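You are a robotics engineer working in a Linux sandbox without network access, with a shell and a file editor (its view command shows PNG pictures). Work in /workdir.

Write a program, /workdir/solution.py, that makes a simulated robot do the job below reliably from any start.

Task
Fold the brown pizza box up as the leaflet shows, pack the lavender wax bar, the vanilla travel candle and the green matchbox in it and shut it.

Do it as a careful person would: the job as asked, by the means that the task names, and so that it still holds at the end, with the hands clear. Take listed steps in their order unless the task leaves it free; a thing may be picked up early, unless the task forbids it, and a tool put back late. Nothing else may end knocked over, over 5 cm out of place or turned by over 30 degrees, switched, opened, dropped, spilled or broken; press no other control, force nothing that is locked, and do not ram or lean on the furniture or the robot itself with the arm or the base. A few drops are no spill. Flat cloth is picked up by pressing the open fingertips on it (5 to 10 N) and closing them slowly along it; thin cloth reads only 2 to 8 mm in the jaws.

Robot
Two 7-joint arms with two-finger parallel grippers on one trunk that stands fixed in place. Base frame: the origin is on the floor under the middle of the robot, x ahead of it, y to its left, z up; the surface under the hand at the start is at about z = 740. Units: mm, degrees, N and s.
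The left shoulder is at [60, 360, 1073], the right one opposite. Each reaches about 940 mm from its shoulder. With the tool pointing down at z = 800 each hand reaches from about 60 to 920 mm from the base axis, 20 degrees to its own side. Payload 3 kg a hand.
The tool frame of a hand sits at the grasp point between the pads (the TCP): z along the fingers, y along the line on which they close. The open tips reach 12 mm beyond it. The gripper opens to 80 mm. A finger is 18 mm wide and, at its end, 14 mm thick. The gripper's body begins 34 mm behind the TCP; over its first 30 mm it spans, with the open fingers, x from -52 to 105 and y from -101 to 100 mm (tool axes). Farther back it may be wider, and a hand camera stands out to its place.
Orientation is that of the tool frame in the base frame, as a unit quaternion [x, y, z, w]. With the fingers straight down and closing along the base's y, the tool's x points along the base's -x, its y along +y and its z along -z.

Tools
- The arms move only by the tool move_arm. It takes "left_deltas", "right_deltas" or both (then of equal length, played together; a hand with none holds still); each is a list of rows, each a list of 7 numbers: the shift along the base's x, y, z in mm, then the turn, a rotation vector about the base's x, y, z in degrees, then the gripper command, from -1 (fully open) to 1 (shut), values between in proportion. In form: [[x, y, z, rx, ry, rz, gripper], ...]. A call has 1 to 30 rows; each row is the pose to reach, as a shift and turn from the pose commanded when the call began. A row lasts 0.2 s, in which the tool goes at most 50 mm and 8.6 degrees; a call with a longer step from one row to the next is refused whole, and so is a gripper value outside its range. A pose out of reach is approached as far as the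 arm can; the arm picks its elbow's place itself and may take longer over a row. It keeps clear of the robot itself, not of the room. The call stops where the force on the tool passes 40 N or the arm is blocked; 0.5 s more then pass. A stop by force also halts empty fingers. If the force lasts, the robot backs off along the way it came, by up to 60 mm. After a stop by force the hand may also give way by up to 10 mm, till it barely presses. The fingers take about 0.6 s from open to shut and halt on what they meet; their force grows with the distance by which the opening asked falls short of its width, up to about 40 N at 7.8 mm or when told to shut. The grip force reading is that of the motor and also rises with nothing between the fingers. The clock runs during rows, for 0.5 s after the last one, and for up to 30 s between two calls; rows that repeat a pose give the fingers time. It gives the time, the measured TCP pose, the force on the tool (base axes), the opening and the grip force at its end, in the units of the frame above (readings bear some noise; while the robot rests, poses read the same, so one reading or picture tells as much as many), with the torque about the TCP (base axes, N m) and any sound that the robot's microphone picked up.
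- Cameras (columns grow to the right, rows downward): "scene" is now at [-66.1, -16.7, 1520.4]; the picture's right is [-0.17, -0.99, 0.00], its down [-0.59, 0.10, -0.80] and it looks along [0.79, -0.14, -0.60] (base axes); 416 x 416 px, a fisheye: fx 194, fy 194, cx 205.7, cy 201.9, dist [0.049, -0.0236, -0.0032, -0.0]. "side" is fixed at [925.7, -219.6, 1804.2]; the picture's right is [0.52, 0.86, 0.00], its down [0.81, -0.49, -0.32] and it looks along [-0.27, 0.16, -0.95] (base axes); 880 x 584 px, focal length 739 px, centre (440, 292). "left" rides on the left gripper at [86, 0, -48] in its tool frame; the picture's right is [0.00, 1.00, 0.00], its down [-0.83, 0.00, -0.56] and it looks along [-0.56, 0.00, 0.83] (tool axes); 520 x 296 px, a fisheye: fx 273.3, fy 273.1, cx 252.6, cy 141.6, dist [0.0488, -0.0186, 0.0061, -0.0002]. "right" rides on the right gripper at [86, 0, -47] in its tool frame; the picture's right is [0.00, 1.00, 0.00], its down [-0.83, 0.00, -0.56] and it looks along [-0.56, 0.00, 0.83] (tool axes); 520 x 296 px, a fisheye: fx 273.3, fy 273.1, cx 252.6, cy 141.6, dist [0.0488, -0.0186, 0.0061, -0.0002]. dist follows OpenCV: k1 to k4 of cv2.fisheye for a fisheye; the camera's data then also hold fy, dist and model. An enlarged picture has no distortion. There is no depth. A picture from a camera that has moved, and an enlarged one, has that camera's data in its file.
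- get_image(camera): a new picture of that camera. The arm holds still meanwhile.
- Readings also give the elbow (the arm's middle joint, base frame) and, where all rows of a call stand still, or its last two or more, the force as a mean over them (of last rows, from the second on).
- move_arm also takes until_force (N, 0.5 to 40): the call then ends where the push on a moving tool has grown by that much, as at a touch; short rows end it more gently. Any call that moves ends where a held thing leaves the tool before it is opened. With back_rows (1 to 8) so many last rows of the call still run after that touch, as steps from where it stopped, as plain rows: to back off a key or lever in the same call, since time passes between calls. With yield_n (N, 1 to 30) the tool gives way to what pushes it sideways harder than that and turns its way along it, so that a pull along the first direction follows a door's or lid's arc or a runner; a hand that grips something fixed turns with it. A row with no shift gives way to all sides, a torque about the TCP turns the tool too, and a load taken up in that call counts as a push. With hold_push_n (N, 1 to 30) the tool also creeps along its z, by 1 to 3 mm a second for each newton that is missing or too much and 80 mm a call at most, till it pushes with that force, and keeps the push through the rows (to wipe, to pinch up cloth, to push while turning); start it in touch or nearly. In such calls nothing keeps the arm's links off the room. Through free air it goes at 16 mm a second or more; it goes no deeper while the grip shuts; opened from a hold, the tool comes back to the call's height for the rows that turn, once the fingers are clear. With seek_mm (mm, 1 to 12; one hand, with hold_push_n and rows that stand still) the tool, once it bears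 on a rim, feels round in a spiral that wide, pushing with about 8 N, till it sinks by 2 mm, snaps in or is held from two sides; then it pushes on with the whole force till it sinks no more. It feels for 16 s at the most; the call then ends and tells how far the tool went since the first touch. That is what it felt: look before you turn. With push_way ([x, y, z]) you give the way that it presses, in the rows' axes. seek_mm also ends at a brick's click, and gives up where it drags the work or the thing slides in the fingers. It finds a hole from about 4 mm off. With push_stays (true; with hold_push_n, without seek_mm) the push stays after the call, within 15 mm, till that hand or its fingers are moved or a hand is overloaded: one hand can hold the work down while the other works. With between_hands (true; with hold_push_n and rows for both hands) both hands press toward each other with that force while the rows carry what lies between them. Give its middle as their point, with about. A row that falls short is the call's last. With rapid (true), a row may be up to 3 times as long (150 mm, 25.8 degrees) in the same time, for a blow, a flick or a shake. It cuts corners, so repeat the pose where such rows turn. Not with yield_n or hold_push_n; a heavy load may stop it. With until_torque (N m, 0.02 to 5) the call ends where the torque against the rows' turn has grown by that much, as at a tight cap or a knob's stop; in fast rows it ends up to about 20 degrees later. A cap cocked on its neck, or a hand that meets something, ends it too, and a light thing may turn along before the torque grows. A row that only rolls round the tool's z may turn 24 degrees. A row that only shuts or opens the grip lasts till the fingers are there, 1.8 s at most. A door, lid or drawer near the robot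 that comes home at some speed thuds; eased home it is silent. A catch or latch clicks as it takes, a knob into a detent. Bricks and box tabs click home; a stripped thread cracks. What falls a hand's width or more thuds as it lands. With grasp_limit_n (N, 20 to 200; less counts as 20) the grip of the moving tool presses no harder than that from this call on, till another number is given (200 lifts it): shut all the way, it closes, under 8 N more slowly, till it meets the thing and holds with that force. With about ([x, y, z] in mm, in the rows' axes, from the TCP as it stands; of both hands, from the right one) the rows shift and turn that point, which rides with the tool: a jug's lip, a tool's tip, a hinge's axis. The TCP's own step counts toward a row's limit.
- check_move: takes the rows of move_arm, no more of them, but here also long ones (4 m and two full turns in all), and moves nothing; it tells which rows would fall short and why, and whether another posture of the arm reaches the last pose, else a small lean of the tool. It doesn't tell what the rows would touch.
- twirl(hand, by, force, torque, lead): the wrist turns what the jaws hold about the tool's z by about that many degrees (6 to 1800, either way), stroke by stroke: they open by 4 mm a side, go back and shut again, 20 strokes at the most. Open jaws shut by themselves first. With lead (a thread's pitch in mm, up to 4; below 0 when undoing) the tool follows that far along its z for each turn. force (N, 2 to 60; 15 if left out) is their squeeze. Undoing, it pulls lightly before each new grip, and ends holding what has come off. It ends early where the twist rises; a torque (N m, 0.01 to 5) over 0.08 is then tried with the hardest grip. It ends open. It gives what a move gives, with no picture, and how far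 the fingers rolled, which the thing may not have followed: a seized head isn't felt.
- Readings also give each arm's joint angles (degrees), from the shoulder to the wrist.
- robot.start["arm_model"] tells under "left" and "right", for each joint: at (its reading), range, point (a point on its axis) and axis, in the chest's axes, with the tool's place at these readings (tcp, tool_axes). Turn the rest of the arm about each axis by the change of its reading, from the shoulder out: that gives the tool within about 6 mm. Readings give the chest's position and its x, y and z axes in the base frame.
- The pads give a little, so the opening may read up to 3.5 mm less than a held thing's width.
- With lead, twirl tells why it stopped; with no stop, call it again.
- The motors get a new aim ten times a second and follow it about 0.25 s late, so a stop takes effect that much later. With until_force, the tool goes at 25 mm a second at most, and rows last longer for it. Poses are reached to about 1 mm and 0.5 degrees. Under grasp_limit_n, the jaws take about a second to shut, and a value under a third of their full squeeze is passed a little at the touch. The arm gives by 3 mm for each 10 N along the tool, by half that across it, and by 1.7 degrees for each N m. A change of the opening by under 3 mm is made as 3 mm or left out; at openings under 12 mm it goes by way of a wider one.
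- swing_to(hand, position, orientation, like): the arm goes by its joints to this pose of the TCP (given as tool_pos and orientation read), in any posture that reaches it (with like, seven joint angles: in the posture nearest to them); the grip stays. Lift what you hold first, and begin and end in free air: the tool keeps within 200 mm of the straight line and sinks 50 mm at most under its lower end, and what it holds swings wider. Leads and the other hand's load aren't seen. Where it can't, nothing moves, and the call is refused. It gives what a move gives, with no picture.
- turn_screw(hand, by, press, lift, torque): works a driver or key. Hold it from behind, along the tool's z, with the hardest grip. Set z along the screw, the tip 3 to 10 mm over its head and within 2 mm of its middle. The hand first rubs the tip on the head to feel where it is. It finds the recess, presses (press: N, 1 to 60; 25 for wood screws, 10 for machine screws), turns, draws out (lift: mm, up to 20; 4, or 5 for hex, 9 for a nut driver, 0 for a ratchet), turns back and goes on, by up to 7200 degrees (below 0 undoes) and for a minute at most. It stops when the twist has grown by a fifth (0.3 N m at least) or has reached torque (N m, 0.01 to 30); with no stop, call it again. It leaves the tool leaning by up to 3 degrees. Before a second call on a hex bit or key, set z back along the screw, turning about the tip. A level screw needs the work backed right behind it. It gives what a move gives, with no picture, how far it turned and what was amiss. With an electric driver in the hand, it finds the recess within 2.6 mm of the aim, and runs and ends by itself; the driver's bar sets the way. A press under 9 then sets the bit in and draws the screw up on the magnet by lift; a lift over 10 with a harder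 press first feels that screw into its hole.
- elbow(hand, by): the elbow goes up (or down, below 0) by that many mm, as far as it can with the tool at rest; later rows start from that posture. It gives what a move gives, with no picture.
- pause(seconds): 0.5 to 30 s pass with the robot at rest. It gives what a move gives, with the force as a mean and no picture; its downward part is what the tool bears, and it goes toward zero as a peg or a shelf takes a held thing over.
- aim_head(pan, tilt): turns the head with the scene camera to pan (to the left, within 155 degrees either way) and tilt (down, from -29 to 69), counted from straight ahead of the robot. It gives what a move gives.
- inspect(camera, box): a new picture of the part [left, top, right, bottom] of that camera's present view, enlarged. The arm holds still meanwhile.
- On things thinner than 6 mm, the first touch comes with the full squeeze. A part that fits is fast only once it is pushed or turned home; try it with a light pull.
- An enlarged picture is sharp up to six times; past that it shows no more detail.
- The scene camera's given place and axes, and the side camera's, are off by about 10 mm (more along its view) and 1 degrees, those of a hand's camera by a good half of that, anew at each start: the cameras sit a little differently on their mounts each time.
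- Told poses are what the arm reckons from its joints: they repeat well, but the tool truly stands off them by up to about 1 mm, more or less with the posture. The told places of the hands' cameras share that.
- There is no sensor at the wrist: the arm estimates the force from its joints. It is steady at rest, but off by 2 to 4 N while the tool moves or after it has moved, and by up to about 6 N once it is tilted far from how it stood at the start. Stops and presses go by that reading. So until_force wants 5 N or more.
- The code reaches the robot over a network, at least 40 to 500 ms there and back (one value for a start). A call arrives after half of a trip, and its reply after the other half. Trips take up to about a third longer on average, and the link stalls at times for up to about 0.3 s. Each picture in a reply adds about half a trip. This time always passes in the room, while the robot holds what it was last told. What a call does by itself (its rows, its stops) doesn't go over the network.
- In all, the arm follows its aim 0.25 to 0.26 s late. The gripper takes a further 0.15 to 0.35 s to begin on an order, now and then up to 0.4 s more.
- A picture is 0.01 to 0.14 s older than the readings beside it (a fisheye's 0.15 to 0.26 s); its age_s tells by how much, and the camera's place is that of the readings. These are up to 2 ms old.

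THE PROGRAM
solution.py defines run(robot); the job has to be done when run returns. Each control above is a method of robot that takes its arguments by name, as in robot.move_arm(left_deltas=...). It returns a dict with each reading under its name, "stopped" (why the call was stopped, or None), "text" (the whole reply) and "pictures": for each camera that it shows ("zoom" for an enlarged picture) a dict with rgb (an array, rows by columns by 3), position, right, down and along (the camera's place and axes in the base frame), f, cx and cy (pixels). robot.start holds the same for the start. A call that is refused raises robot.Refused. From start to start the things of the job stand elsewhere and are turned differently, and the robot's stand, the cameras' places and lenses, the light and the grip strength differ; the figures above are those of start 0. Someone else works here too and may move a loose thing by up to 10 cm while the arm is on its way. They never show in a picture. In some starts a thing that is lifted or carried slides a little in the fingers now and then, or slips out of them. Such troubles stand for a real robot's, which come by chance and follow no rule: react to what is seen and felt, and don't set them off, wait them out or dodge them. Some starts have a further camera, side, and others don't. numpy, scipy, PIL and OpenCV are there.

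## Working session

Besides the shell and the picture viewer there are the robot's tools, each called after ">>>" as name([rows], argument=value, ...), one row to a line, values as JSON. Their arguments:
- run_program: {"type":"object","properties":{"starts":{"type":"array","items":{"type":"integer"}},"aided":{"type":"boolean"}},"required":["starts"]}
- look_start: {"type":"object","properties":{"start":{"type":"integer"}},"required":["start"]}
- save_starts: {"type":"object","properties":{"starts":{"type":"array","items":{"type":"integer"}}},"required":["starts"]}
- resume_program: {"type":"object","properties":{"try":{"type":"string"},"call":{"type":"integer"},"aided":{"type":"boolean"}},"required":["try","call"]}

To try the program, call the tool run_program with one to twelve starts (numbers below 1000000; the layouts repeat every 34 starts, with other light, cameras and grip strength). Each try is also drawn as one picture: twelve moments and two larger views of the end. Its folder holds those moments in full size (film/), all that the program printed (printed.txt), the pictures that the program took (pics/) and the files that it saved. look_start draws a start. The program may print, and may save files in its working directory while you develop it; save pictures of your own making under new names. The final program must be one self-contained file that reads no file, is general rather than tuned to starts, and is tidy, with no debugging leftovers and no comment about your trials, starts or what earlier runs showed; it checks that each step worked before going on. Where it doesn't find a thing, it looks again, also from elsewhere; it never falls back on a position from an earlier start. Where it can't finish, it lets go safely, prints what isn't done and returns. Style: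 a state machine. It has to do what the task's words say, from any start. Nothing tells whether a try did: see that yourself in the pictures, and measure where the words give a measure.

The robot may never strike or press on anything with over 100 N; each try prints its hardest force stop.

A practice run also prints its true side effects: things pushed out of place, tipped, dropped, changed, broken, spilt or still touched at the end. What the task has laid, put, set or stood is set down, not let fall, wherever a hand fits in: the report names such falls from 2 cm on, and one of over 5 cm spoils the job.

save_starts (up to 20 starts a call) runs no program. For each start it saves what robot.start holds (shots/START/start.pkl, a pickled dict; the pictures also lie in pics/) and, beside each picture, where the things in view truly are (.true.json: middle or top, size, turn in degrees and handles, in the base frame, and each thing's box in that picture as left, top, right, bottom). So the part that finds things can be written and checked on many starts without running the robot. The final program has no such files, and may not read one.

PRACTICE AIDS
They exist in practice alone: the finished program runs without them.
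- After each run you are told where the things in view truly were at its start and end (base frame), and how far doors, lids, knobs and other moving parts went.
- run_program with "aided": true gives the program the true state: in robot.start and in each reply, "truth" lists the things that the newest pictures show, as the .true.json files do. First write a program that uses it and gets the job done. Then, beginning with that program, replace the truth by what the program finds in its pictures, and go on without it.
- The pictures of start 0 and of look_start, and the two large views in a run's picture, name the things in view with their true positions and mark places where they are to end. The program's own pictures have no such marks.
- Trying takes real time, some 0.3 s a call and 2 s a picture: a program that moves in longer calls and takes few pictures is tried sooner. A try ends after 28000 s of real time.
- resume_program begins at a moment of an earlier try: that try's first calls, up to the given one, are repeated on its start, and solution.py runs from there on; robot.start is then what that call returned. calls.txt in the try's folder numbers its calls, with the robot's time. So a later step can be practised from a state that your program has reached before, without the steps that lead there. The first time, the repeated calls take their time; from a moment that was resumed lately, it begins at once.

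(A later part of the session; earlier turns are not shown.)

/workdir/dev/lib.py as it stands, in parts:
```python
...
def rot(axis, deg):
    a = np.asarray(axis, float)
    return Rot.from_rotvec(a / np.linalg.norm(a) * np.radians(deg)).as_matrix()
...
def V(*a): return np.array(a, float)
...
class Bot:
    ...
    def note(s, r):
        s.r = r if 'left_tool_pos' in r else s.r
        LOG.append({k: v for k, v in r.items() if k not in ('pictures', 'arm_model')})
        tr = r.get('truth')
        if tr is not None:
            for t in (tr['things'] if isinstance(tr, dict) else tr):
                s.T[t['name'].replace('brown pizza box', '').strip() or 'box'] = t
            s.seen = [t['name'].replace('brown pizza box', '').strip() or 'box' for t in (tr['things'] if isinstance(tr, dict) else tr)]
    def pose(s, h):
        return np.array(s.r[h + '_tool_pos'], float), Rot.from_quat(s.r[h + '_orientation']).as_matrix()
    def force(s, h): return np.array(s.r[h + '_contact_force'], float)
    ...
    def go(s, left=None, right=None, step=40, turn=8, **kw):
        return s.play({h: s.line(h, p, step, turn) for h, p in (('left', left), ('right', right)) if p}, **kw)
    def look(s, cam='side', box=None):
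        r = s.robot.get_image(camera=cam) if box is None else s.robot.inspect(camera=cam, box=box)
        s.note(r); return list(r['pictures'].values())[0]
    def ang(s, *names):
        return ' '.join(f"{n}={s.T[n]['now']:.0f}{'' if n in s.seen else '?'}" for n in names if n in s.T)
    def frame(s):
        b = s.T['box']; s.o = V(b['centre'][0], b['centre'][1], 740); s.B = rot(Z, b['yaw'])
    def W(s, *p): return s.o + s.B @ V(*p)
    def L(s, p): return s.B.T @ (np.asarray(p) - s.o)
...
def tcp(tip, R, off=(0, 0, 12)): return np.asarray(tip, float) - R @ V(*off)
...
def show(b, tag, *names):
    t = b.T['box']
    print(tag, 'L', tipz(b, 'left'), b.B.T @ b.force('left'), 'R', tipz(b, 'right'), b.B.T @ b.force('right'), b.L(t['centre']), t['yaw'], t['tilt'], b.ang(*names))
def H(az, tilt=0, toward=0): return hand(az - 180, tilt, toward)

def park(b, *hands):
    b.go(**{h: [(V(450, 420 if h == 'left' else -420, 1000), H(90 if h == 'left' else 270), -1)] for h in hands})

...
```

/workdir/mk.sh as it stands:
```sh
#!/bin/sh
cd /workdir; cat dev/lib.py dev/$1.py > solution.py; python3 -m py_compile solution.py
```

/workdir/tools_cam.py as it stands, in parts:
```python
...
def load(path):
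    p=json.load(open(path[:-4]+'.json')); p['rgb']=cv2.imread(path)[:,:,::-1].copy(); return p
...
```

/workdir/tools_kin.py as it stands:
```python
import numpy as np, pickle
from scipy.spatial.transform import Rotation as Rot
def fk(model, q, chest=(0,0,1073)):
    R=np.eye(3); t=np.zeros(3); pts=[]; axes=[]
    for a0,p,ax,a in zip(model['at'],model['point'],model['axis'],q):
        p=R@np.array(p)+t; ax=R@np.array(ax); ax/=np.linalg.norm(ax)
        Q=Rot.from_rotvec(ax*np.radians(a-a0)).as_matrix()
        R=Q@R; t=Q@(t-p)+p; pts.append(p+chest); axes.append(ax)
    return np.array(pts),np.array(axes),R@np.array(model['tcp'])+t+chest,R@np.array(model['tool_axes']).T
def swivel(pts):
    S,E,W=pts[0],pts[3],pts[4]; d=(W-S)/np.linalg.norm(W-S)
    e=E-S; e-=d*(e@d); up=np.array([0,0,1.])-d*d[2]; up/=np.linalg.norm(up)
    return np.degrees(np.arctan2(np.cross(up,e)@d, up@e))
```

View /workdir/v/a.png

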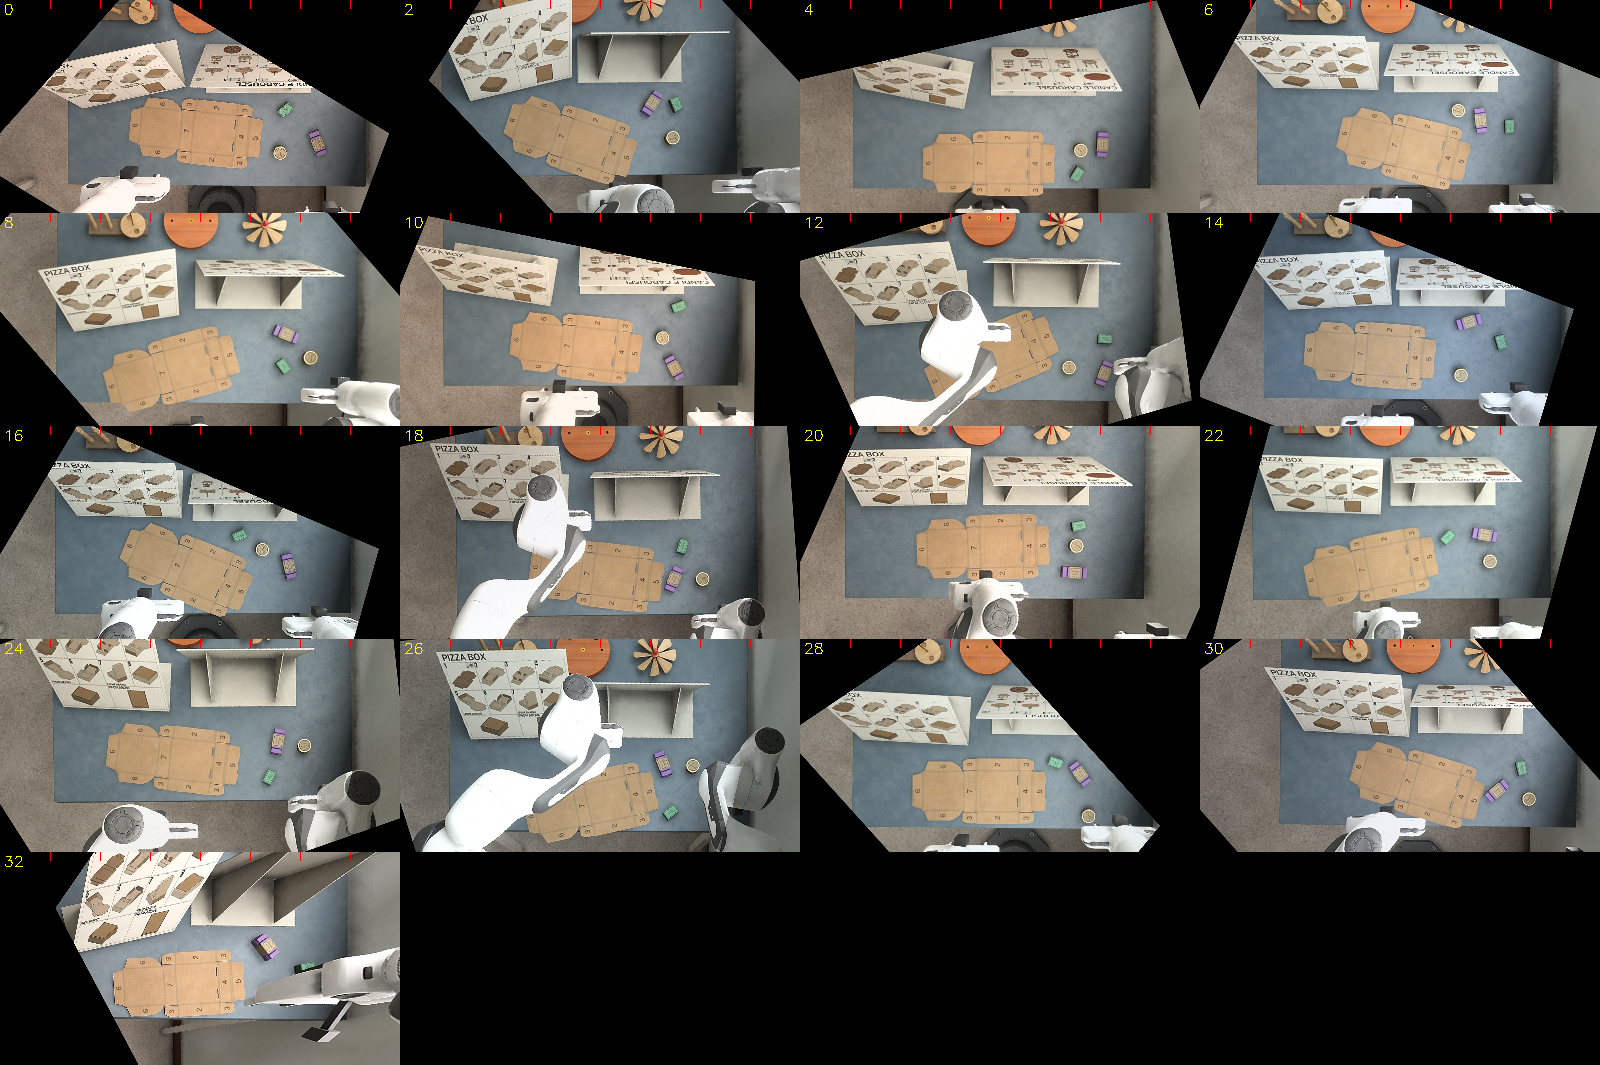

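```bash
cd /workdir
cat >> dev/lib.py <<'EOF'
def up_elbow(b, h):
    r = b.robot.elbow(hand=h, by=300); b.note(r)
def D(az): return V(np.cos(np.radians(az)), np.sin(np.radians(az)), 0)
def lowest(R):
    return V(9 * np.sign(-R[2, 0]) if abs(R[2, 0]) > 0.02 else 0, 0, 12)
def hold(b, h, u, v, R0, g=-1, force=22, z=3.0):
    R = b.B @ R0; off = lowest(R)
    b.go(**{h: [(tcp(b.W(u, v, 70), R, off), R, g), (tcp(b.W(u, v, z + 3), R, off),)]})
    b.go(**{h: [(tcp(b.W(u, v, z - force * 0.43), R, off),)]}, step=1.5)
def unhold(b, h, dz=60):
    p, R = b.cmd[h]
    b.go(**{h: [(p + 10 * Z,)]}, step=3); b.go(**{h: [(p + (10 + dz) * Z,)]})
def lift(b, h, R0, hinge, out, width, top, name, N=8, z0=0.0, back=12):
    """closed fingers push on the free edge of the panel whose crease passes through hinge (u, v); out: azimuth of the panel"""
    R = b.B @ R0; n = b.B @ D(out); o = b.W(hinge[0], hinge[1], 1.4)
    off = lowest(R); t = R.T @ -n
    if abs(t[1]) > 0.7: off[1] = 14 * np.sign(t[1])
    else: off[0] = 9 * np.sign(t[0])
    def P(r, th=0.0):
        a = np.radians(th)
        return (tcp(o + (n * np.cos(a) + Z * np.sin(a)) * r + (z0 - 1.4) * (Z * np.cos(a) - n * np.sin(a)), R, off), R, 1)
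    side = D(90 if h == 'left' else 270) * 40
    b.go(**{h: [(P(width + 7)[0] + 60 * Z + side, R, 1), (P(width + 7)[0] + 25 * Z,), (P(width + 6)[0] + 5 * Z,)]})
    b.go(**{h: [P(width + 4)]}, step=2)
    f0 = b.force(h) @ n
    r = width - 1
    for i in range(8):
        b.go(**{h: [P(r)]}, step=1.5)
        f = b.force(h) @ n
        if f >= N - 0.7: break
        r -= np.clip((N - f) * 0.5, 0.7, 3)
    msg = f'{name}: r {r:.1f} f {f:.1f}'
    last = 0
    for th in list(np.arange(20, top - 5, 20)) + [top]:
        b.go(**{h: [P(r, a) for a in np.linspace(last, th, int(np.ceil((th - last) / 3)) + 1)[1:]]}); last = th
        F = b.force(h); a = np.radians(th)
        msg += f" | {th:.0f}: {b.T[name]['now']:.1f} ax {F @ (n * np.cos(a) + Z * np.sin(a)):.1f} tg {F @ (Z * np.cos(a) - n * np.sin(a)):.1f}"
    b.go(**{h: [P(r, a) for a in np.linspace(top, top - 20, 5)[1:]] + [P(width + 8, top - 20)]}, step=4)
    b.go(**{h: [(b.cmd[h][0] + 25 * Z + side,)]})
    print(msg, '| rest', b.T[name]['now'], b.L(b.T['box']['centre'])[:2], b.T['box']['yaw'])
def radial(b, az, hinge, out, th, r, g, lean=None):
    """pose with the fingers pointing down a panel at th degrees, their tips r from its crease"""
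    n = b.B @ D(out); a = np.radians(th); R = b.B @ H(az, 90 - (th if lean is None else lean), out)
    return (tcp(b.W(hinge[0], hinge[1], 1.4) + (n * np.cos(a) + Z * np.sin(a)) * r, R), R, g)
EOF
cat > dev/e11.py <<'EOF'
def main(robot):
    b = Bot(robot); b.frame(); park(b, 'left', 'right')
    RH = H(270, 20, 270); RP = H(90, 20, 90)
    hold(b, 'right', 10, -35, RH)
    b.go(left=[(b.W(-140, 200, 80), b.B @ RP, 1)])
    lift(b, 'left', RP, (-81.5, 35), 180, 48.1, 62, 'left side')
    b.go(left=[(b.W(-130, 200, 100),)]); up_elbow(b, 'left')
    unhold(b, 'right', 10); b.frame(); hold(b, 'right', -10, -35, RH)
    b.go(left=[(b.W(140, 200, 100),)])
    lift(b, 'left', RP, (81.5, 35), 0, 48.1, 68, 'right side')
    b.go(left=[(b.W(120, 160, 100),)]); up_elbow(b, 'left')
    unhold(b, 'right'); park(b, 'right')
    for name, s, out in (('right side', 1, 0), ('left side', -1, 180)):
        b.frame(); hg = (81.5 * s, 0); th = b.T[name]['now']; lean = 65
        p = radial(b, 90, hg, out, th, 27, -0.3, lean)
        b.go(left=[(p[0] + 80 * Z, p[1], p[2]), (p[0] - p[1][:, 2] * 30,), p], step=20)
        b.go(left=[radial(b, 90, hg, out, lean, 24, 1)] * 1, step=2.5, grasp_limit_n=200)
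        b.go(left=[b.cmd['left'] + (1,)] * 3)
        show(b, f"pinch {b.r['left_opening']}", name)
        for top in (90, 100, 110, 114):
            b.go(left=[radial(b, 90, hg, out, a, 24, 1) for a in np.linspace(lean, top, 8)]); 
            msg = f"top {top}: {b.T[name]['now']} F {b.B.T @ b.force('left')} T {b.r['left_wrist_torque']} {b.T['box']['tilt']}"
            lean = top - 20
            b.go(left=[radial(b, 90, hg, out, a, 24, 1) for a in np.linspace(top, lean, 4)])
            b.go(left=[radial(b, 90, hg, out, lean, 24, 0.4)] * 3)
            print(msg, 'rest', b.T[name]['now'], b.L(b.T['box']['centre']), b.T['box']['yaw'])
            if top == 110 and s > 0: break
            if top < 114: b.go(left=[radial(b, 90, hg, out, lean, 24, 1)] * 3)
        b.go(left=[radial(b, 90, hg, out, lean, 90, 0.4)])
    for i in range(3):
        b.note(robot.pause(seconds=20)); print(b.ang('left side', 'right side'))
EOF
./mk.sh e11
```

```text
(no output)
```

>>> run_program(starts=[28], aided=true)

```text
start 28: the program ran to its end; ended at 73 s after 42 calls; force stops 1, the hardest at 40 N; side effects: none; picture: runs/025_start28/film.png
truly, at the start (base frame, mm): brown pizza box middle [598.0, 5.0, 741.0], turned 0.0 degrees; lavender wax bar middle [671.0, -320.0, 749.0], turned -143.0 degrees; brown pizza box inside top [598.0, 7.0, 743.0], turned 0.0 degrees; vanilla travel candle middle [507.0, -354.0, 751.0], turned -128.0 degrees; green matchbox middle [715.0, -224.0, 748.0], turned -108.0 degrees; brown pizza box left side middle [493.0, 4.0, 741.0], turned to 0.0 degrees (shut 90.0, open 0.0); brown pizza box left back ear middle [492.0, 114.0, 741.0], turned to 0.0 degrees (shut 90.0, open 0.0); brown pizza box back wall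 middle [598.0, 116.0, 741.0], turned to -0.0 degrees (shut 90.0, open 0.0); brown pizza box left front ear middle [493.0, -108.0, 741.0], turned to -0.0 degrees (shut 90.0, open 0.0); brown pizza box left lid wing middle [501.0, 224.0, 741.0], turned to 0.0 degrees (shut 90.0, open 0.0); brown pizza box front wall middle [599.0, -106.0, 741.0], turned to -0.0 degrees (shut 90.0, open 0.0); brown pizza box lid middle [597.0, 221.0, 741.0], turned to 0.0 degrees (shut 90.0, open 0.0); brown pizza box wall top middle [599.0, -133.0, 741.0], turned to -0.0 degrees (shut 90.0, open 0.0); brown pizza box right side middle [704.0, 6.0, 741.0], turned to 0.0 degrees (shut 90.0, open 0.0); brown pizza box right back ear middle [703.0, 116.0, 741.0], turned to 0.0 degrees (shut 90.0, open 0.0); brown pizza box inner wall middle [599.0, -160.0, 741.0], turned to 0.0 degrees (shut 90.0, open 0.0)
truly, at the end (base frame, mm): brown pizza box middle [620.0, 3.0, 741.0], turned -1.0 degrees; lavender wax bar middle [671.0, -320.0, 749.0], turned -143.0 degrees; brown pizza box inside top [620.0, 5.0, 743.0], turned -1.0 degrees; vanilla travel candle middle [507.0, -354.0, 751.0], turned -128.0 degrees; green matchbox middle [715.0, -224.0, 748.0], turned -108.0 degrees; brown pizza box right side middle [725.0, 2.0, 747.0], turned to 12.5 degrees (shut 90.0, open 0.0); brown pizza box right back ear middle [727.0, 112.0, 747.0], turned to 0.0 degrees (shut 90.0, open 0.0); brown pizza box back wall middle [622.0, 114.0, 741.0], turned to -0.0 degrees (shut 90.0, open 0.0); brown pizza box right front ear middle [723.0, -111.0, 747.0], turned to 0.0 degrees (shut 90.0, open 0.0); brown pizza box right lid wing middle [719.0, 221.0, 742.0], turned to 0.0 degrees (shut 90.0, open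 0.0); brown pizza box front wall middle [618.0, -107.0, 742.0], turned to 0.1 degrees (shut 90.0, open 0.0); brown pizza box wall top middle [617.0, -135.0, 742.0], turned to -0.0 degrees (shut 90.0, open 0.0); brown pizza box lid middle [624.0, 220.0, 741.0], turned to 0.0 degrees (shut 90.0, open 0.0); brown pizza box left side middle [514.0, 5.0, 742.0], turned to 1.3 degrees (shut 90.0, open 0.0); brown pizza box left back ear middle [516.0, 116.0, 742.0], turned to 0.0 degrees (shut 90.0, open 0.0); brown pizza box inner wall middle [617.0, -162.0, 742.0], turned to -0.0 degrees (shut 90.0, open 0.0)
truly, parts that move: brown pizza box left side turns from 90 (shut) to 0 (open) degrees: 0 at the start, 0 to 1.3 on the way, 1.3 at the end; brown pizza box left back ear turns from 90 (shut) to 0 (open) degrees: 0 at the start, 0 to 0 on the way, 0 at the end; brown pizza box back wall turns from 90 (shut) to 0 (open) degrees: -0 at the start, -0 to -0 on the way, -0 at the end; brown pizza box left front ear turns from 90 (shut) to 0 (open) degrees: -0 at the start, -0 to -0 on the way, 0 at the end; brown pizza box left lid wing turns from 90 (shut) to 0 (open) degrees: 0 at the start, 0 to 0 on the way, 0 at the end; brown pizza box front wall turns from 90 (shut) to 0 (open) degrees: -0 at the start, -0 to 0.2 on the way, 0.1 at the end; brown pizza box lid turns from 90 (shut) to 0 (open) degrees: 0 at the start, 0 to 0 on the way, 0 at the end; brown pizza box wall top turns from 90 (shut) to 0 (open) degrees: -0 at the start, -0 to -0 on the way, -0 at the end
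STOP stopped in row 4 (left hand): the force on the tool passed its limit at 40 
left side: r 26.9 f 2.7 | 20: 1.3 ax 0.4 tg 0.8 | 40: 1.3 ax -1.3 tg 0.8 | 62: 1.3 ax -0.4 tg -0.9 | rest 1.3 [21. -2.] -1.0
right side: r 46.4 f 9.0 | 20: 16.9 ax 5.2 tg -6.4 | 40: 36.3 ax 4.4 tg -5.4 | 60: 12.5 ax -0.1 tg -1.1 | 68: 12.5 ax 0.7 tg -0.2 | rest 12.5 [1. 1.] -1.0
SHORT left hand out of reach, approached as far as the arm can: row 8 (row 8: the arm is stretched; short by 20.0 mm and 4.0 degrees)
aborted
```

```bash
cd /workdir; cat > tools_log.py <<'EOF'
import pickle, sys, glob, numpy as np
from scipy.spatial.transform import Rotation as Rot
np.set_printoptions(precision=1,suppress=True,linewidth=220)
d=sorted(glob.glob(f'runs/{int(sys.argv[1]):03d}_*'))[0]
L=pickle.load(open(d+'/log.pkl','rb'))
a,b=int(sys.argv[2]),int(sys.argv[3]); hs=sys.argv[4].split(',') if len(sys.argv)>4 else ['left','right']
for i in range(a,min(b,len(L))):
    r=L[i]; s=f"{i} {r['time_s']:.1f}"
    for h in hs:
        if h+'_tool_pos' in r:
            R=Rot.from_quat(r[h+'_orientation']).as_matrix(); p=np.array(r[h+'_tool_pos'])+R[:,2]*12
            s+=f" {h[0]} {p} F{np.array(r[h+'_contact_force'])} w{r[h+'_opening']}"
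        else:
            t=[t for t in r.get('truth',[]) if t['name'].endswith(h)]
            if t: s+=f" {h}={t[0].get('now', (t[0]['centre'],t[0].get('yaw')))}"
    print(s,(r.get('stopped') or '')[:60])
EOF
python3 tools_log.py 25 3 14
```

```text
3 8.9 l [449.7 419.9 988.2] F[0.9 0.2 0. ] w80.0 r [608.4 -20.8 745.8] F[-4.8 -0.8 19. ] w80.0 
4 11.9 l [457.8 201.4 809.2] F[ 1.5  1.3 -0.2] w0.0 r [608.5 -20.9 745.8] F[-5.2 -1.3 19.6] w80.0 
5 13.8 l [448.2  32.5 748.2] F[1.3 0.6 0.6] w0.0 r [608.6 -20.8 745.8] F[-5.4 -0.5 20.3] w80.0 
6 16.1 l [450.6  31.4 743.6] F[0.1 0.3 2.5] w0.0 r [608.6 -20.8 745.8] F[-4.4 -0.4 19.1] w80.0 
7 17.7 l [454.9  31.3 743.6] F[1.3 0.3 2.3] w7.8 r [608.8 -21.  746.3] F[0.8 1.3 1.5] w80.0 stopped in row 4 (left hand): the force on the tool passed i
8 19.2 l [457.1  31.3 743.5] F[-0.2  0.3  2.8] w0.3 r [608.5 -20.9 746.2] F[0.2 1.  1.5] w80.0 
9 20.2 l [460.9  32.  743.6] F[-2.3  3.6  3.6] w0.0 r [608.5 -21.  746.2] F[0.2 0.7 1.2] w80.0 
10 21.2 l [464.1  31.7 743.7] F[-0.7  2.2  4.6] w0.0 r [608.5 -20.9 746.2] F[0.9 0.5 1.3] w80.0 
11 22.2 l [467.   31.7 743.7] F[-3.6  2.1  4.8] w0.0 r [608.5 -21.  746.2] F[0.1 0.6 1.2] w80.0 
12 23.2 l [468.6  31.8 743.6] F[-3.6  2.6  3.9] w0.0 r [608.4 -20.8 746.2] F[-0.2  0.4  1.1] w80.0 
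13 24.1 l [471.   32.  743.5] F[-5.5  1.1  6.5] w0.0 r [608.5 -21.  746.2] F[0.3 1.2 0.9] w80.0 
```

```bash
cd /workdir; python3 - <<'EOF'
s=open('dev/lib.py').read()
old=s[s.index("    last = 0\n    for th in list"):s.index("    b.go(**{h: [P(r, a) for a in np.linspace(top, top - 20")]
new='''    last = 0
    for th in list(np.arange(10, top - 4, 12)) + [top]:
        k = int(np.ceil((th - last) / 3)); r2 = r - np.clip((N - f) * 0.45, -1, 2.5) - (1.0 if last < 20 else 0.3)
        b.go(**{h: [P(q, a) for q, a in zip(np.linspace(r, r2, k + 1)[1:], np.linspace(last, th, k + 1)[1:])]}); last = th; r = r2
        F = b.force(h); a = np.radians(th); f = F @ (n * np.cos(a) + Z * np.sin(a))
        msg += f" | {th:.0f}: {b.T[name]['now']:.0f} r{r:.0f} {f:.0f},{F @ (Z * np.cos(a) - n * np.sin(a)):.0f}"
'''
s=s.replace(old,new)
s+='''
def drag(b, goal, yaw, force=11, pts=((10, -40), (20, 200))):
    b.frame(); o0 = b.o.copy(); a0 = b.T['box']['yaw']; o1 = V(goal[0], goal[1], 740)
    hands = (('right', pts[0], H(270, 15, 270)), ('left', pts[1], H(90, 10, 90)))
    def poses(t, z):
        B = rot(Z, a0 + (yaw - a0) * t); o = o0 + (o1 - o0) * t
        return {h: (tcp(o + B @ V(*q, z), B @ R0, lowest(R0)), B @ R0, 1) for h, q, R0 in hands}
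    def go(seq, **kw): return b.go(**{h: [p[h] for p in seq] for h in ('left', 'right')}, **kw)
    go([poses(0, 80), poses(0, 7)]); z = 3 - 0.43 * force
    go([poses(0, z)], step=1.5); show(b, 'press')
    n = int(max(np.linalg.norm(o1 - o0), abs(yaw - a0) * 3) / 8) + 1
    go([poses(t, z) for t in np.linspace(0, 1, n + 1)[1:]]); show(b, 'dragged')
    go([poses(1, 8)], step=3); go([poses(1, 80)])
    print('drag error', V(*b.T['box']['centre'][:2]) - goal, b.T['box']['yaw'] - yaw); b.frame()
'''
open('dev/lib.py','w').write(s)
s=open('dev/e11.py').read()
s=s.replace("    RH = H(270","    drag(b, (520, 80), 0); b.go(left=[(b.W(0, 300, 100),)])\n    RH = H(270")
s=s.replace("62, 'left side')","62, 'left side', z0=-1.5)").replace("68, 'right side')","68, 'right side', z0=0.6)")
open('dev/e11.py','w').write(s)
EOF
./mk.sh e11
```

```text
(no output)
```

>>> run_program(starts=[28], aided=true)

```text
start 28: the program ran to its end; ended at 210 s after 89 calls; force stops 0; side effects: none; picture: runs/026_start28/film.png
truly, at the start (base frame, mm): brown pizza box middle [598.0, 5.0, 741.0], turned 0.0 degrees; lavender wax bar middle [671.0, -320.0, 749.0], turned -143.0 degrees; brown pizza box inside top [598.0, 7.0, 743.0], turned 0.0 degrees; vanilla travel candle middle [507.0, -354.0, 751.0], turned -128.0 degrees; green matchbox middle [715.0, -224.0, 748.0], turned -108.0 degrees; brown pizza box left side middle [493.0, 4.0, 741.0], turned to 0.0 degrees (shut 90.0, open 0.0); brown pizza box left back ear middle [492.0, 114.0, 741.0], turned to 0.0 degrees (shut 90.0, open 0.0); brown pizza box back wall middle [598.0, 116.0, 741.0], turned to -0.0 degrees (shut 90.0, open 0.0); brown pizza box left front ear middle [493.0, -108.0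, 741.0], turned to -0.0 degrees (shut 90.0, open 0.0); brown pizza box left lid wing middle [501.0, 224.0, 741.0], turned to 0.0 degrees (shut 90.0, open 0.0); brown pizza box front wall middle [599.0, -106.0, 741.0], turned to -0.0 degrees (shut 90.0, open 0.0); brown pizza box lid middle [597.0, 221.0, 741.0], turned to 0.0 degrees (shut 90.0, open 0.0); brown pizza box wall top middle [599.0, -133.0, 741.0], turned to -0.0 degrees (shut 90.0, open 0.0); brown pizza box right side middle [704.0, 6.0, 741.0], turned to 0.0 degrees (shut 90.0, open 0.0); brown pizza box right back ear middle [703.0, 116.0, 741.0], turned to 0.0 degrees (shut 90.0, open 0.0); brown pizza box inner wall middle [599.0, -160.0, 741.0], turned to 0.0 degrees (shut 90.0, open 0.0)
truly, at the end (base frame, mm): brown pizza box middle [517.0, 75.0, 741.0], turned 0.0 degrees; lavender wax bar middle [671.0, -320.0, 749.0], turned -143.0 degrees; brown pizza box inside top [517.0, 77.0, 743.0], turned 0.0 degrees; vanilla travel candle middle [507.0, -354.0, 751.0], turned -128.0 degrees; green matchbox middle [715.0, -224.0, 748.0], turned -108.0 degrees; brown pizza box left side middle [411.0, 75.0, 742.0], turned to 0.3 degrees (shut 90.0, open 0.0); brown pizza box left back ear middle [411.0, 185.0, 742.0], turned to 0.1 degrees (shut 90.0, open 0.0); brown pizza box left front ear middle [412.0, -37.0, 742.0], turned to 0.1 degrees (shut 90.0, open 0.0); brown pizza box back wall middle [517.0, 186.0, 741.0], turned to -0.0 degrees (shut 90.0, open 0.0); brown pizza box front wall middle [517.0, -36.0, 742.0], turned to 0.0 degrees (shut 90.0, open 0.0); brown pizza box wall top middle [517.0, -63.0, 742.0], turned to 0.0 degrees (shut 90.0, open 0.0); brown pizza box right side middle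 [619.0, 75.0, 754.0], turned to 31.6 degrees (shut 90.0, open 0.0); brown pizza box inner wall middle [517.0, -90.0, 742.0], turned to 0.0 degrees (shut 90.0, open 0.0); brown pizza box left lid wing middle [421.0, 294.0, 742.0], turned to 0.3 degrees (shut 90.0, open 0.0); brown pizza box right back ear middle [619.0, 185.0, 754.0], turned to 0.2 degrees (shut 90.0, open 0.0); brown pizza box right front ear middle [619.0, -37.0, 754.0], turned to 0.0 degrees (shut 90.0, open 0.0)
truly, parts that move: brown pizza box left side turns from 90 (shut) to 0 (open) degrees: 0 at the start, -0.1 to 0.3 on the way, 0.3 at the end; brown pizza box left back ear turns from 90 (shut) to 0 (open) degrees: 0 at the start, 0 to 0.1 on the way, 0.1 at the end; brown pizza box back wall turns from 90 (shut) to 0 (open) degrees: -0 at the start, -0 to 0.1 on the way, -0 at the end; brown pizza box left front ear turns from 90 (shut) to 0 (open) degrees: -0 at the start, -0 to 0.1 on the way, 0.1 at the end; brown pizza box left lid wing turns from 90 (shut) to 0 (open) degrees: 0 at the start, 0 to 0.3 on the way, 0.3 at the end; brown pizza box front wall turns from 90 (shut) to 0 (open) degrees: -0 at the start, -0 to 0.2 on the way, 0 at the end; brown pizza box lid turns from 90 (shut) to 0 (open) degrees: 0 at the start, 0 to 0 on the way, -0 at the end; brown pizza box wall top turns from 90 (shut) to 0 (open) degrees: -0 at the start, -0 to -0 on the way, 0 at the end
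press L [ 20.2 191.1   4.9] [-3.4  1.5 12.1] R [  9.7 -31.5   5.5] [-3.2 -0.9  8.6] [0. 0. 1.] 0.0 0 
dragged L [-55.7 264.6   4.8] [ 3.4 -2.5 10.1] R [-65.8  42.8   5.3] [ 2.7 -3.8  7.8] [-58.  67.   1.] 2.0 0 
drag error [19. -7.] 2.0
STOP stopped in row 7 (left hand): the arm was blocked (arm near the other arm);
STOP stopped in row 2 (left hand): the arm was blocked (hand on something outsid
STOP stopped in row 2 (left hand): the arm was blocked (arm near the other arm);
STOP stopped in row 2 (left hand): the arm was blocked (arm near the other arm);
STOP stopped in row 2 (left hand): the arm was blocked (arm near the other arm);
left side: r 23.8 f -1.9 | 10: 0 r20 -0,-0 | 22: 0 r17 0,-1 | 34: 0 r14 0,-1 | 46: 0 r11 -2,0 | 62: 0 r8 -2,2 | rest 0.2 [28. -1.] 1.0
right side: r 44.3 f 9.1 | 10: 8 r44 10,-3 | 22: 19 r44 11,-6 | 34: 30 r44 6,-5 | 46: 43 r43 8,-8 | 58: 54 r43 5,-6 | 68: 63 r41 9,-7 | rest 28.9 [0. 1.] 2.0
pinch 2.8 L [92.3 -1.9 29.7] [-1.1 -1.8 14.1] R [-134.7 -488.6  248. ] [-1.1  0.  -0.5] [-7.  -0.8  1. ] 1.0 0 right side=59
top 90: 85.8 F [-3.5  1.  19.6] T [-0.24, 0.66, 0.01] 0 rest 42.6 [-13.1  -1.5   2. ] 1.0
STOP stopped in row 8 (left hand): the held thing left the tool; the commanded p
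top 100: 24.9 F [0.7 1.4 1.2] T [-0.27, 0.08, 0.04] 0 rest 31.4 [-57.   1.   2.] 0.0
top 110: 31.1 F [2.4 2.8 1.3] T [-0.31, 0.35, -0.03] 0 rest 31.1 [-68.    2.4   1. ] -1.0
pinch 0.0 L [-91.7   0.   23.3] [1.5 3.6 1.7] R [ -39.7 -494.7  247.9] [-0.3 -1.  -0.9] [19.   1.3  1. ] 0.0 0 left side=0
top 90: 0.3 F [ 2.1 -0.1 -0.9] T [-0.03, 0.32, 0.01] 0 rest 0.3 [19.   1.3  1. ] 0.0
top 100: 0.3 F [-0.1 -1.6  1.5] T [0.22, 0.08, -0.16] 0 rest 0.3 [19.   1.3  1. ] 0.0
top 110: 0.3 F [-1.  -1.7  1.1] T [0.16, -0.06, 0.04] 0 rest 0.3 [19.   1.3  1. ] 0.0
top 114: 0.3 F [-1.4 -0.   0.5] T [0.09, -0.25, 0.03] 0 rest 0.3 [19.   1.3  1. ] 0.0
left side=0 right side=32
left side=0 right side=32
left side=0 right side=32
```

```bash
cd /workdir
python3 tools_log.py 26 8 20; python3 - <<'EOF'
import pickle
L=pickle.load(open('/workdir/runs/026_start28/log.pkl','rb'))
for i in range(9,16):
    r=L[i]; print(i,r['stopped'],r['left_joint angles'],r['left_elbow'],r['right_joint angles'],r['right_elbow'])
EOF
```

```text
8 16.8 l [528.6 370.9 828.3] F[-0.6  0.7  0.6] w0.0 r [550.   46.7 749.5] F[-0.1  1.1  0.1] w80.0 
9 19.1 l [528.1 370.7 828.7] F[-0.6  0.6  0.7] w0.0 r [550.5  46.7 746. ] F[-7.7 -3.  20.4] w80.0 
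10 21.1 l [391.7 263.8 808.3] F[1.  0.2 1.2] w0.0 r [550.8  46.9 746. ] F[-6.8 -2.6 19.7] w80.0 
11 24.1 l [387.1 104.3 774.6] F[ 0.1 -0.2  0. ] w0.0 r [551.5  46.5 746.3] F[-0.8  1.1  2.2] w80.0 stopped in row 7 (left hand): the arm was blocked (arm near 
12 28.3 l [390.9  94.6 742. ] F[0.8 1.3 0.4] w0.0 r [551.1  46.6 746.2] F[-1.5  0.3  2.9] w80.0 
13 29.7 l [396.2  94.3 742.1] F[ 0.9 -0.5  0.2] w0.0 r [551.1  46.6 746.2] F[-1.6  0.5  2.8] w80.0 
14 30.6 l [398.8  94.5 742. ] F[-2.6  0.3 -0.7] w0.0 r [551.6  46.5 746.3] F[-0.1  0.4  2.8] w80.0 
15 31.6 l [400.8  94.4 742.1] F[-2.9  1.1 -0.1] w0.0 r [551.3  46.5 746.3] F[0.1 0.2 2.9] w80.0 
16 32.6 l [403.9  94.9 742.2] F[-1.   1.7 -0.4] w0.0 r [551.4  46.6 746.3] F[0.1 0.4 3.1] w80.0 
17 33.5 l [404.4  95.  742.3] F[1.9 1.1 0.5] w0.0 r [551.1  46.5 746.3] F[-0.9  0.8  1.7] w80.0 stopped in row 2 (left hand): the arm was blocked (hand on s
18 34.3 l [404.1  95.1 742.2] F[1.9 1.  0.5] w0.0 r [551.2  46.5 746.3] F[-0.8  1.   1.5] w80.0 stopped in row 2 (left hand): the arm was blocked (arm near 
19 35.1 l [404.2  95.1 742.2] F[1.8 1.  0.6] w0.0 r [551.2  46.5 746.3] F[-0.9  0.8  1.3] w80.0 stopped in row 2 (left hand): the arm was blocked (arm near 
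9 None [15.9, 13.5, -17.3, 141.7, 29.6, 28.8, -117.6] [211.1, 342.2, 1362.1] [26.1, 42.5, 13.2, 112.0, 27.2, 17.0, -82.4] [296.9, -223.0, 1252.0]
10 None [19.3, 3.3, -2.4, 161.4, 66.4, 20.9, -134.9] [156.1, 330.0, 1384.0] [26.1, 42.5, 13.2, 111.9, 27.2, 17.1, -82.4] [296.9, -223.0, 1252.0]
11 stopped in row 7 (left hand): the arm was blocked (arm near the other arm); the commanded pose is now the measured one [-5.2, 24.1, 45.5, 150.9, 64.6, -1.3, -116.8] [245.8, 317.9, 1337.9] [26.1, 42.4, 13.1, 111.9, 27.0, 17.1, -82.3] [296.9, -223.0, 1252.0]
12 None [-8.7, 35.6, 47.4, 149.0, 53.4, -10.7, -111.6] [295.8, 335.0, 1296.8] [26.0, 42.4, 13.2, 112.0, 27.1, 17.1, -82.3] [297.0, -224.0, 1252.1]
13 None [-7.8, 35.1, 46.2, 148.3, 53.2, -9.6, -111.5] [294.1, 332.0, 1298.9] [26.0, 42.4, 13.2, 112.0, 27.1, 17.1, -82.3] [297.0, -224.0, 1252.1]
14 None [-7.4, 34.8, 45.5, 148.0, 53.1, -9.0, -111.4] [294.1, 330.9, 1299.0] [26.0, 42.5, 13.2, 111.9, 27.1, 17.1, -82.3] [297.0, -224.0, 1252.1]
15 None [-7.0, 34.6, 45.0, 147.7, 53.0, -8.6, -111.3] [292.9, 330.0, 1300.0] [26.0, 42.5, 13.2, 112.0, 27.1, 17.1, -82.3] [297.0, -224.0, 1252.1]
```

```bash
cd /workdir; cat >> tools_kin.py <<'EOF'
def skeleton(model,q):
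    pts,ax,p,R=fk(model,q)
    z=R[:,2]; W=pts[4]; E=pts[3]
    # link5 runs along joint 5's axis into the wrist
    a5=ax[4]*np.sign(ax[4]@(W-E))
    return dict(upper=(pts[0],E),fore=(W-a5*384,W),l6=(W,p-z*207),l7=(p-z*240,p-z*100),j6=(W-ax[5]*60,W+ax[5]*60),
                hand=(p-z*65-R[:,1]*75,p-z*65+R[:,1]*75),cam=(p-z*50,p-z*50+R[:,0]*86))
def segd(a,b):
    t=np.linspace(0,1,25)[:,None]
    A=a[0]+(a[1]-a[0])*t; B=b[0]+(b[1]-b[0])*t
    return np.linalg.norm(A[:,None]-B[None],axis=2).min()
def nearest(m,r,n=4):
    L=skeleton(m['left'],r['left_joint angles']); R=skeleton(m['right'],r['right_joint angles'])
    d=sorted((segd(a,b),i,j) for i,a in L.items() for j,b in R.items())
    return ' '.join(f'{i}-{j}:{x:.0f}' for x,i,j in d[:n])
EOF
python3 - <<'EOF'
import pickle, numpy as np
from tools_kin import *
np.set_printoptions(precision=0,suppress=True,linewidth=200)
m=pickle.load(open('shots/28/start.pkl','rb'))['arm_model']
for run,idx in (('026',(10,11,12,17,19,38,42,45)),('023',(5,)),('024',(4,5,8,20,25,35,48,58))):
    L=pickle.load(open(f'runs/{run}_start28/log.pkl','rb'))
    for i in idx:
        if i<len(L):
            r=L[i]; print(run,i,(r['stopped'] or '')[-75:-45],np.array(r['left_tool_pos']),np.array(r['right_tool_pos']),nearest(m,r,7), fk(m['left'],r['left_joint angles'])[0][4])
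EOF
```

```text
026 10  [392. 268. 820.] [551.  43. 757.] j6-j6:254 hand-hand:281 cam-hand:284 hand-cam:290 hand-j6:292 cam-j6:297 hand-l7:298 [ 329.  278. 1035.]
026 11 locked (arm near the other arm [387. 108. 786.] [552.  42. 758.] hand-hand:119 cam-hand:142 hand-cam:147 j6-j6:148 hand-l7:155 l7-hand:166 l7-j6:167 [308. 138. 994.]
026 12  [391.  99. 753.] [551.  42. 758.] hand-hand:107 hand-cam:132 cam-hand:133 j6-j6:145 l7-hand:148 hand-l7:150 l7-j6:169 [307. 136. 959.]
026 17 ked (hand on something outside [404.  99. 754.] [551.  42. 758.] hand-hand:107 hand-cam:124 cam-hand:125 j6-j6:135 l7-hand:141 hand-l7:143 l7-j6:164 [320. 138. 958.]
026 19 locked (arm near the other arm [404.  99. 754.] [551.  42. 758.] hand-hand:106 hand-cam:124 cam-hand:125 j6-j6:135 l7-hand:141 hand-l7:142 l7-j6:164 [320. 137. 959.]
026 38  [709. 107. 756.] [558.  42. 757.] hand-hand:105 cam-hand:127 hand-cam:127 l7-hand:144 hand-l7:144 j6-l7:171 j6-l6:178 [622. 197. 942.]
026 42  [702. 107. 780.] [558.  43. 757.] hand-hand:109 cam-hand:123 hand-cam:128 hand-l7:138 l7-hand:148 cam-cam:175 j6-l7:179 [614. 199. 965.]
026 45  [681. 107. 798.] [558.  43. 757.] hand-hand:113 cam-hand:115 hand-cam:125 hand-l7:128 l7-hand:147 cam-cam:162 cam-l7:168 [594. 199. 983.]Traceback (most recent call last):
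  File "<stdin>", line 6, in <module>
FileNotFoundError: [Errno 2] No such file or directory: 'runs/023_start28/log.pkl'
```

```bash
cd /workdir; cat >> dev/lib.py <<'EOF'
def pusher(b, h, R0, hinge, out):
    R = b.B @ R0; n = b.B @ D(out); o = b.W(hinge[0], hinge[1], 1.4)
    off = lowest(R); t = R.T @ -n
    if abs(t[1]) > 0.7: off[1] = 14 * np.sign(t[1])
    else: off[0] = 9 * np.sign(t[0])
    def P(a, z): return (tcp(o + n * a + Z * z, R, off), R, 1)
    def where():
        p, Rr = b.pose(h); q = p + Rr @ off - o; F = b.force(h)
        return V(q @ n, q[2], F @ n, F[2])
    return P, where
def arc(th, width, grip):
    """place (outward, up) of the fingers' leading lower edge for a panel at th degrees"""
    a = np.radians(th); c, s = np.cos(a), np.sin(a)
    if th < 90: return width * c + 1.5 * s, width * s - 1.5 * c - grip
    return (width - grip) * c + 1.5 * s, (width - grip) * s - 1.5 * c
def sweep(P, a, z, width, grip, step=5):
    return [P(*arc(t, width, grip)) for t in np.linspace(a, z, int(abs(z - a) / step) + 2)]
EOF
cat > dev/e12.py <<'EOF'
def main(robot):
    b = Bot(robot); b.frame(); park(b, 'left', 'right')
    drag(b, (540, 110), 0); b.go(left=[(b.W(0, 300, 100),)])
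    RH = H(270, 15, 270); RP = H(90, 15, 90)
    hold(b, 'right', 0, -55, RH, force=24)
    b.go(left=[(b.W(-140, 200, 80), b.B @ RP, 1)])
    lift(b, 'left', RP, (-81.5, 55), 180, 48.1, 52, 'left side', z0=-0.5)
    b.go(left=[(b.W(-130, 200, 100),)]); up_elbow(b, 'left')
    b.go(left=[(b.W(140, 200, 100),)])
    lift(b, 'left', RP, (81.5, 55), 0, 48.1, 52, 'right side', z0=0.6)
    b.go(left=[(b.W(120, 160, 100),)]); up_elbow(b, 'left')
    unhold(b, 'right'); b.frame(); hold(b, 'right', 0, -168, RH, force=24)
    for name, s, out, tops in (('right side', 1, 0, ((100, 0), (100, 25), (135, 0), (160, 0), (175, 0))), ('left side', -1, 180, ((175, 0),))):
        b.frame(); P, where = pusher(b, 'left', RP, (81.5 * s, -50), out)
        th = b.T[name]['now']; a, z = arc(th, 48.1, 9)
        b.go(left=[(b.W(s * 140, 60, 100), b.B @ RP), P(a + 8, 70), P(a + 8, z)])
        for top, wait in tops:
            b.go(left=sweep(P, th, top, 48.1, 9))
            msg = f"{name} {top}: {b.T[name]['now']} {where()} box {b.L(b.T['box']['centre'])} {b.T['box']['yaw']} {b.T['box']['tilt']}"
            if wait: b.note(robot.pause(seconds=wait)); msg += f" later {b.T[name]['now']} {where()}"
            th = 0.6 * (b.T[name]['now'] - 15) - 14
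            b.go(left=sweep(P, top, th, 48.1, 9, 8))
            print(msg, 'rest', b.ang(name, name.replace('side', 'front ear'), name.replace('side', 'back ear')))
        b.go(left=[(b.cmd['left'][0] + 50 * Z,), (b.W(s * 100, 150, 110),)]); up_elbow(b, 'left')
    unhold(b, 'right'); park(b, 'left', 'right')
    b.note(robot.pause(seconds=20)); b.look('side'); print(b.ang('left side', 'right side'))
EOF
./mk.sh e12
```

```text
(no output)
```

>>> run_program(starts=[28], aided=true)

```text
start 28: the program ran to its end; ended at 193 s after 73 calls; force stops 13, the hardest at 49 N; side effects: none; picture: runs/027_start28/film.png
truly, at the start (base frame, mm): brown pizza box middle [598.0, 5.0, 741.0], turned 0.0 degrees; lavender wax bar middle [671.0, -320.0, 749.0], turned -143.0 degrees; brown pizza box inside top [598.0, 7.0, 743.0], turned 0.0 degrees; vanilla travel candle middle [507.0, -354.0, 751.0], turned -128.0 degrees; green matchbox middle [715.0, -224.0, 748.0], turned -108.0 degrees; brown pizza box left side middle [493.0, 4.0, 741.0], turned to 0.0 degrees (shut 90.0, open 0.0); brown pizza box left back ear middle [492.0, 114.0, 741.0], turned to 0.0 degrees (shut 90.0, open 0.0); brown pizza box back wall middle [598.0, 116.0, 741.0], turned to -0.0 degrees (shut 90.0, open 0.0); brown pizza box left front ear middle [493.0, -108.0, 741.0], turned to -0.0 degrees (shut 90.0, open 0.0); brown pizza box left lid wing middle [501.0, 224.0, 741.0], turned to 0.0 degrees (shut 90.0, open 0.0); brown pizza box front wall middle [599.0, -106.0, 741.0], turned to -0.0 degrees (shut 90.0, open 0.0); brown pizza box lid middle [597.0, 221.0, 741.0], turned to 0.0 degrees (shut 90.0, open 0.0); brown pizza box wall top middle [599.0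, -133.0, 741.0], turned to -0.0 degrees (shut 90.0, open 0.0); brown pizza box right side middle [704.0, 6.0, 741.0], turned to 0.0 degrees (shut 90.0, open 0.0); brown pizza box right back ear middle [703.0, 116.0, 741.0], turned to 0.0 degrees (shut 90.0, open 0.0); brown pizza box inner wall middle [599.0, -160.0, 741.0], turned to 0.0 degrees (shut 90.0, open 0.0)
truly, at the end (base frame, mm): brown pizza box middle [497.0, 14.0, 742.0], turned 13.0 degrees; lavender wax bar middle [671.0, -320.0, 749.0], turned -143.0 degrees; brown pizza box inside top [497.0, 15.0, 743.0], turned 13.0 degrees; vanilla travel candle middle [507.0, -354.0, 751.0], turned -128.0 degrees; green matchbox middle [715.0, -224.0, 748.0], turned -108.0 degrees; brown pizza box lid flap middle [424.0, 322.0, 742.0], turned to 0.2 degrees (shut 90.0, open 0.0); brown pizza box right lid wing middle [539.0, 249.0, 742.0], turned to 0.1 degrees (shut 90.0, open 0.0); brown pizza box lid middle [447.0, 224.0, 741.0], turned to 0.0 degrees (shut 90.0, open 0.0); brown pizza box left lid wing middle [353.0, 205.0, 742.0], turned to 0.1 degrees (shut 90.0, open 0.0); brown pizza box inner wall middle [535.0, -147.0, 742.0], turned to 0.1 degrees (shut 90.0, open 0.0); brown pizza box back wall middle [471.0, 121.0, 741.0], turned to 0.0 degrees (shut 90.0, open 0.0); brown pizza box right back ear middle [574.0, 145.0, 742.0], turned to 0.3 degrees (shut 90.0, open 0.0); brown pizza box left front ear middle [421.0, -120.0, 741.0], turned to -0.0 degrees (shut 90.0, open 0.0); brown pizza box wall top middle [529.0, -121.0, 742.0], turned to -0.1 degrees (shut 90.0, open 0.0); brown pizza box left back ear middle [369.0, 96.0, 741.0], turned to 0.1 degrees (shut 90.0, open 0.0); brown pizza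 box front wall middle [523.0, -94.0, 742.0], turned to -0.0 degrees (shut 90.0, open 0.0)
truly, parts that move: brown pizza box left side turns from 90 (shut) to 0 (open) degrees: 0 at the start, -12.6 to 1.2 on the way, -1 at the end; brown pizza box left back ear turns from 90 (shut) to 0 (open) degrees: 0 at the start, 0 to 0.2 on the way, 0.1 at the end; brown pizza box back wall turns from 90 (shut) to 0 (open) degrees: -0 at the start, -0.1 to 0.2 on the way, 0 at the end; brown pizza box left front ear turns from 90 (shut) to 0 (open) degrees: -0 at the start, -0 to -0 on the way, -0 at the end; brown pizza box left lid wing turns from 90 (shut) to 0 (open) degrees: 0 at the start, 0 to 0.1 on the way, 0.1 at the end; brown pizza box front wall turns from 90 (shut) to 0 (open) degrees: -0 at the start, -0.9 to 0.1 on the way, -0 at the end; brown pizza box lid turns from 90 (shut) to 0 (open) degrees: 0 at the start, 0 to 0 on the way, 0 at the end; brown pizza box wall top turns from 90 (shut) to 0 (open) degrees: -0 at the start, -0.3 to 0.5 on the way, -0.1 at the end
press L [ 19.6 191.    4.9] [-3.9  2.1 11.4] R [  9.9 -31.    5.5] [-2.2 -0.9  8. ] [0. 0. 1.] 0.0 0 
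STOP stopped in row 7 (right hand): the force on the tool passed its limit at 40
dragged L [  3.7 222.8   5. ] [ 0.6 -0.7  3.2] R [-5.5  1.8  5.5] [-1.6  0.7  3.4] [-12.  30.   1.] 1.0 0 
drag error [ 46. -72.] 1.0
STOP stopped in row 3 (right hand): the force on the tool passed its limit at 40
left side: r 43.8 f 8.4 | 10: 0 r43 1,3 | 22: 1 r39 -1,1 | 34: 1 r37 -1,-1 | 46: 1 r34 0,-0 | 52: 1 r31 1,-1 | rest 1.2 [ 4.  -0.1] 1.0
STOP stopped in row 6 (left hand): the force on the tool passed its limit at 40 
right side: r 27.4 f 3.4 | 10: -0 r24 0,-1 | 22: -0 r21 2,1 | 34: -0 r18 1,-1 | 46: -0 r15 0,-1 | 52: -0 r12 2,-1 | rest 0.0 [-17.1  -4.7] 3.0
STOP stopped in row 9 (left hand): the force on the tool passed its limit at 40 
STOP stopped in row 17 (left hand): the force on the tool passed its limit at 44
right side 100: 0.6 [-5.1 38.5  0.2 -0.1] box [-4.  -0.8  2. ] 4.0 0 rest right side=1 right front ear=0 right back ear=0
STOP stopped in row 2 (left hand): the force on the tool passed its limit at 46 
STOP stopped in row 18 (left hand): the force on the tool passed its limit at 49
right side 100: 0.6 [49.6 -0.9 -0.5  5.7] box [-4.  -0.8  2. ] 4.0 0 later 0.6 [49.7 -1.  -0.4  5.5] rest right side=1 right front ear=0 right back ear=0
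STOP stopped in row 2 (left hand): the force on the tool passed its limit at 46 
STOP stopped in row 20 (left hand): the force on the tool passed its limit at 40
right side 135: 0.5 [49.6 -0.8  0.7  5.1] box [-23.3  -5.8   1. ] 9.0 0 rest right side=0 right front ear=0 right back ear=0
STOP stopped in row 2 (left hand): the force on the tool passed its limit at 44 
STOP stopped in row 23 (left hand): the force on the tool passed its limit at 40
right side 160: 0.5 [49.8 -0.7  0.7  5.4] box [-23.3  -5.8   2. ] 9.0 0 rest right side=1 right front ear=0 right back ear=0
STOP stopped in row 3 (left hand): the force on the tool passed its limit at 44 
STOP stopped in row 28 (left hand): the force on the tool passed its limit at 44
right side 175: 0.7 [48.9 -0.9  0.9  4.8] box [-35.6 -10.2   1. ] 11.0 0 rest right side=0 right front ear=0 right back ear=0
left side 175: 0.9 [-38.4   4.2  -0.9   1.3] box [1.2 0.7 2. ] 14.0 0 rest left side=-13 left front ear=-0 left back ear=0
left side=-1? right side=0?
```

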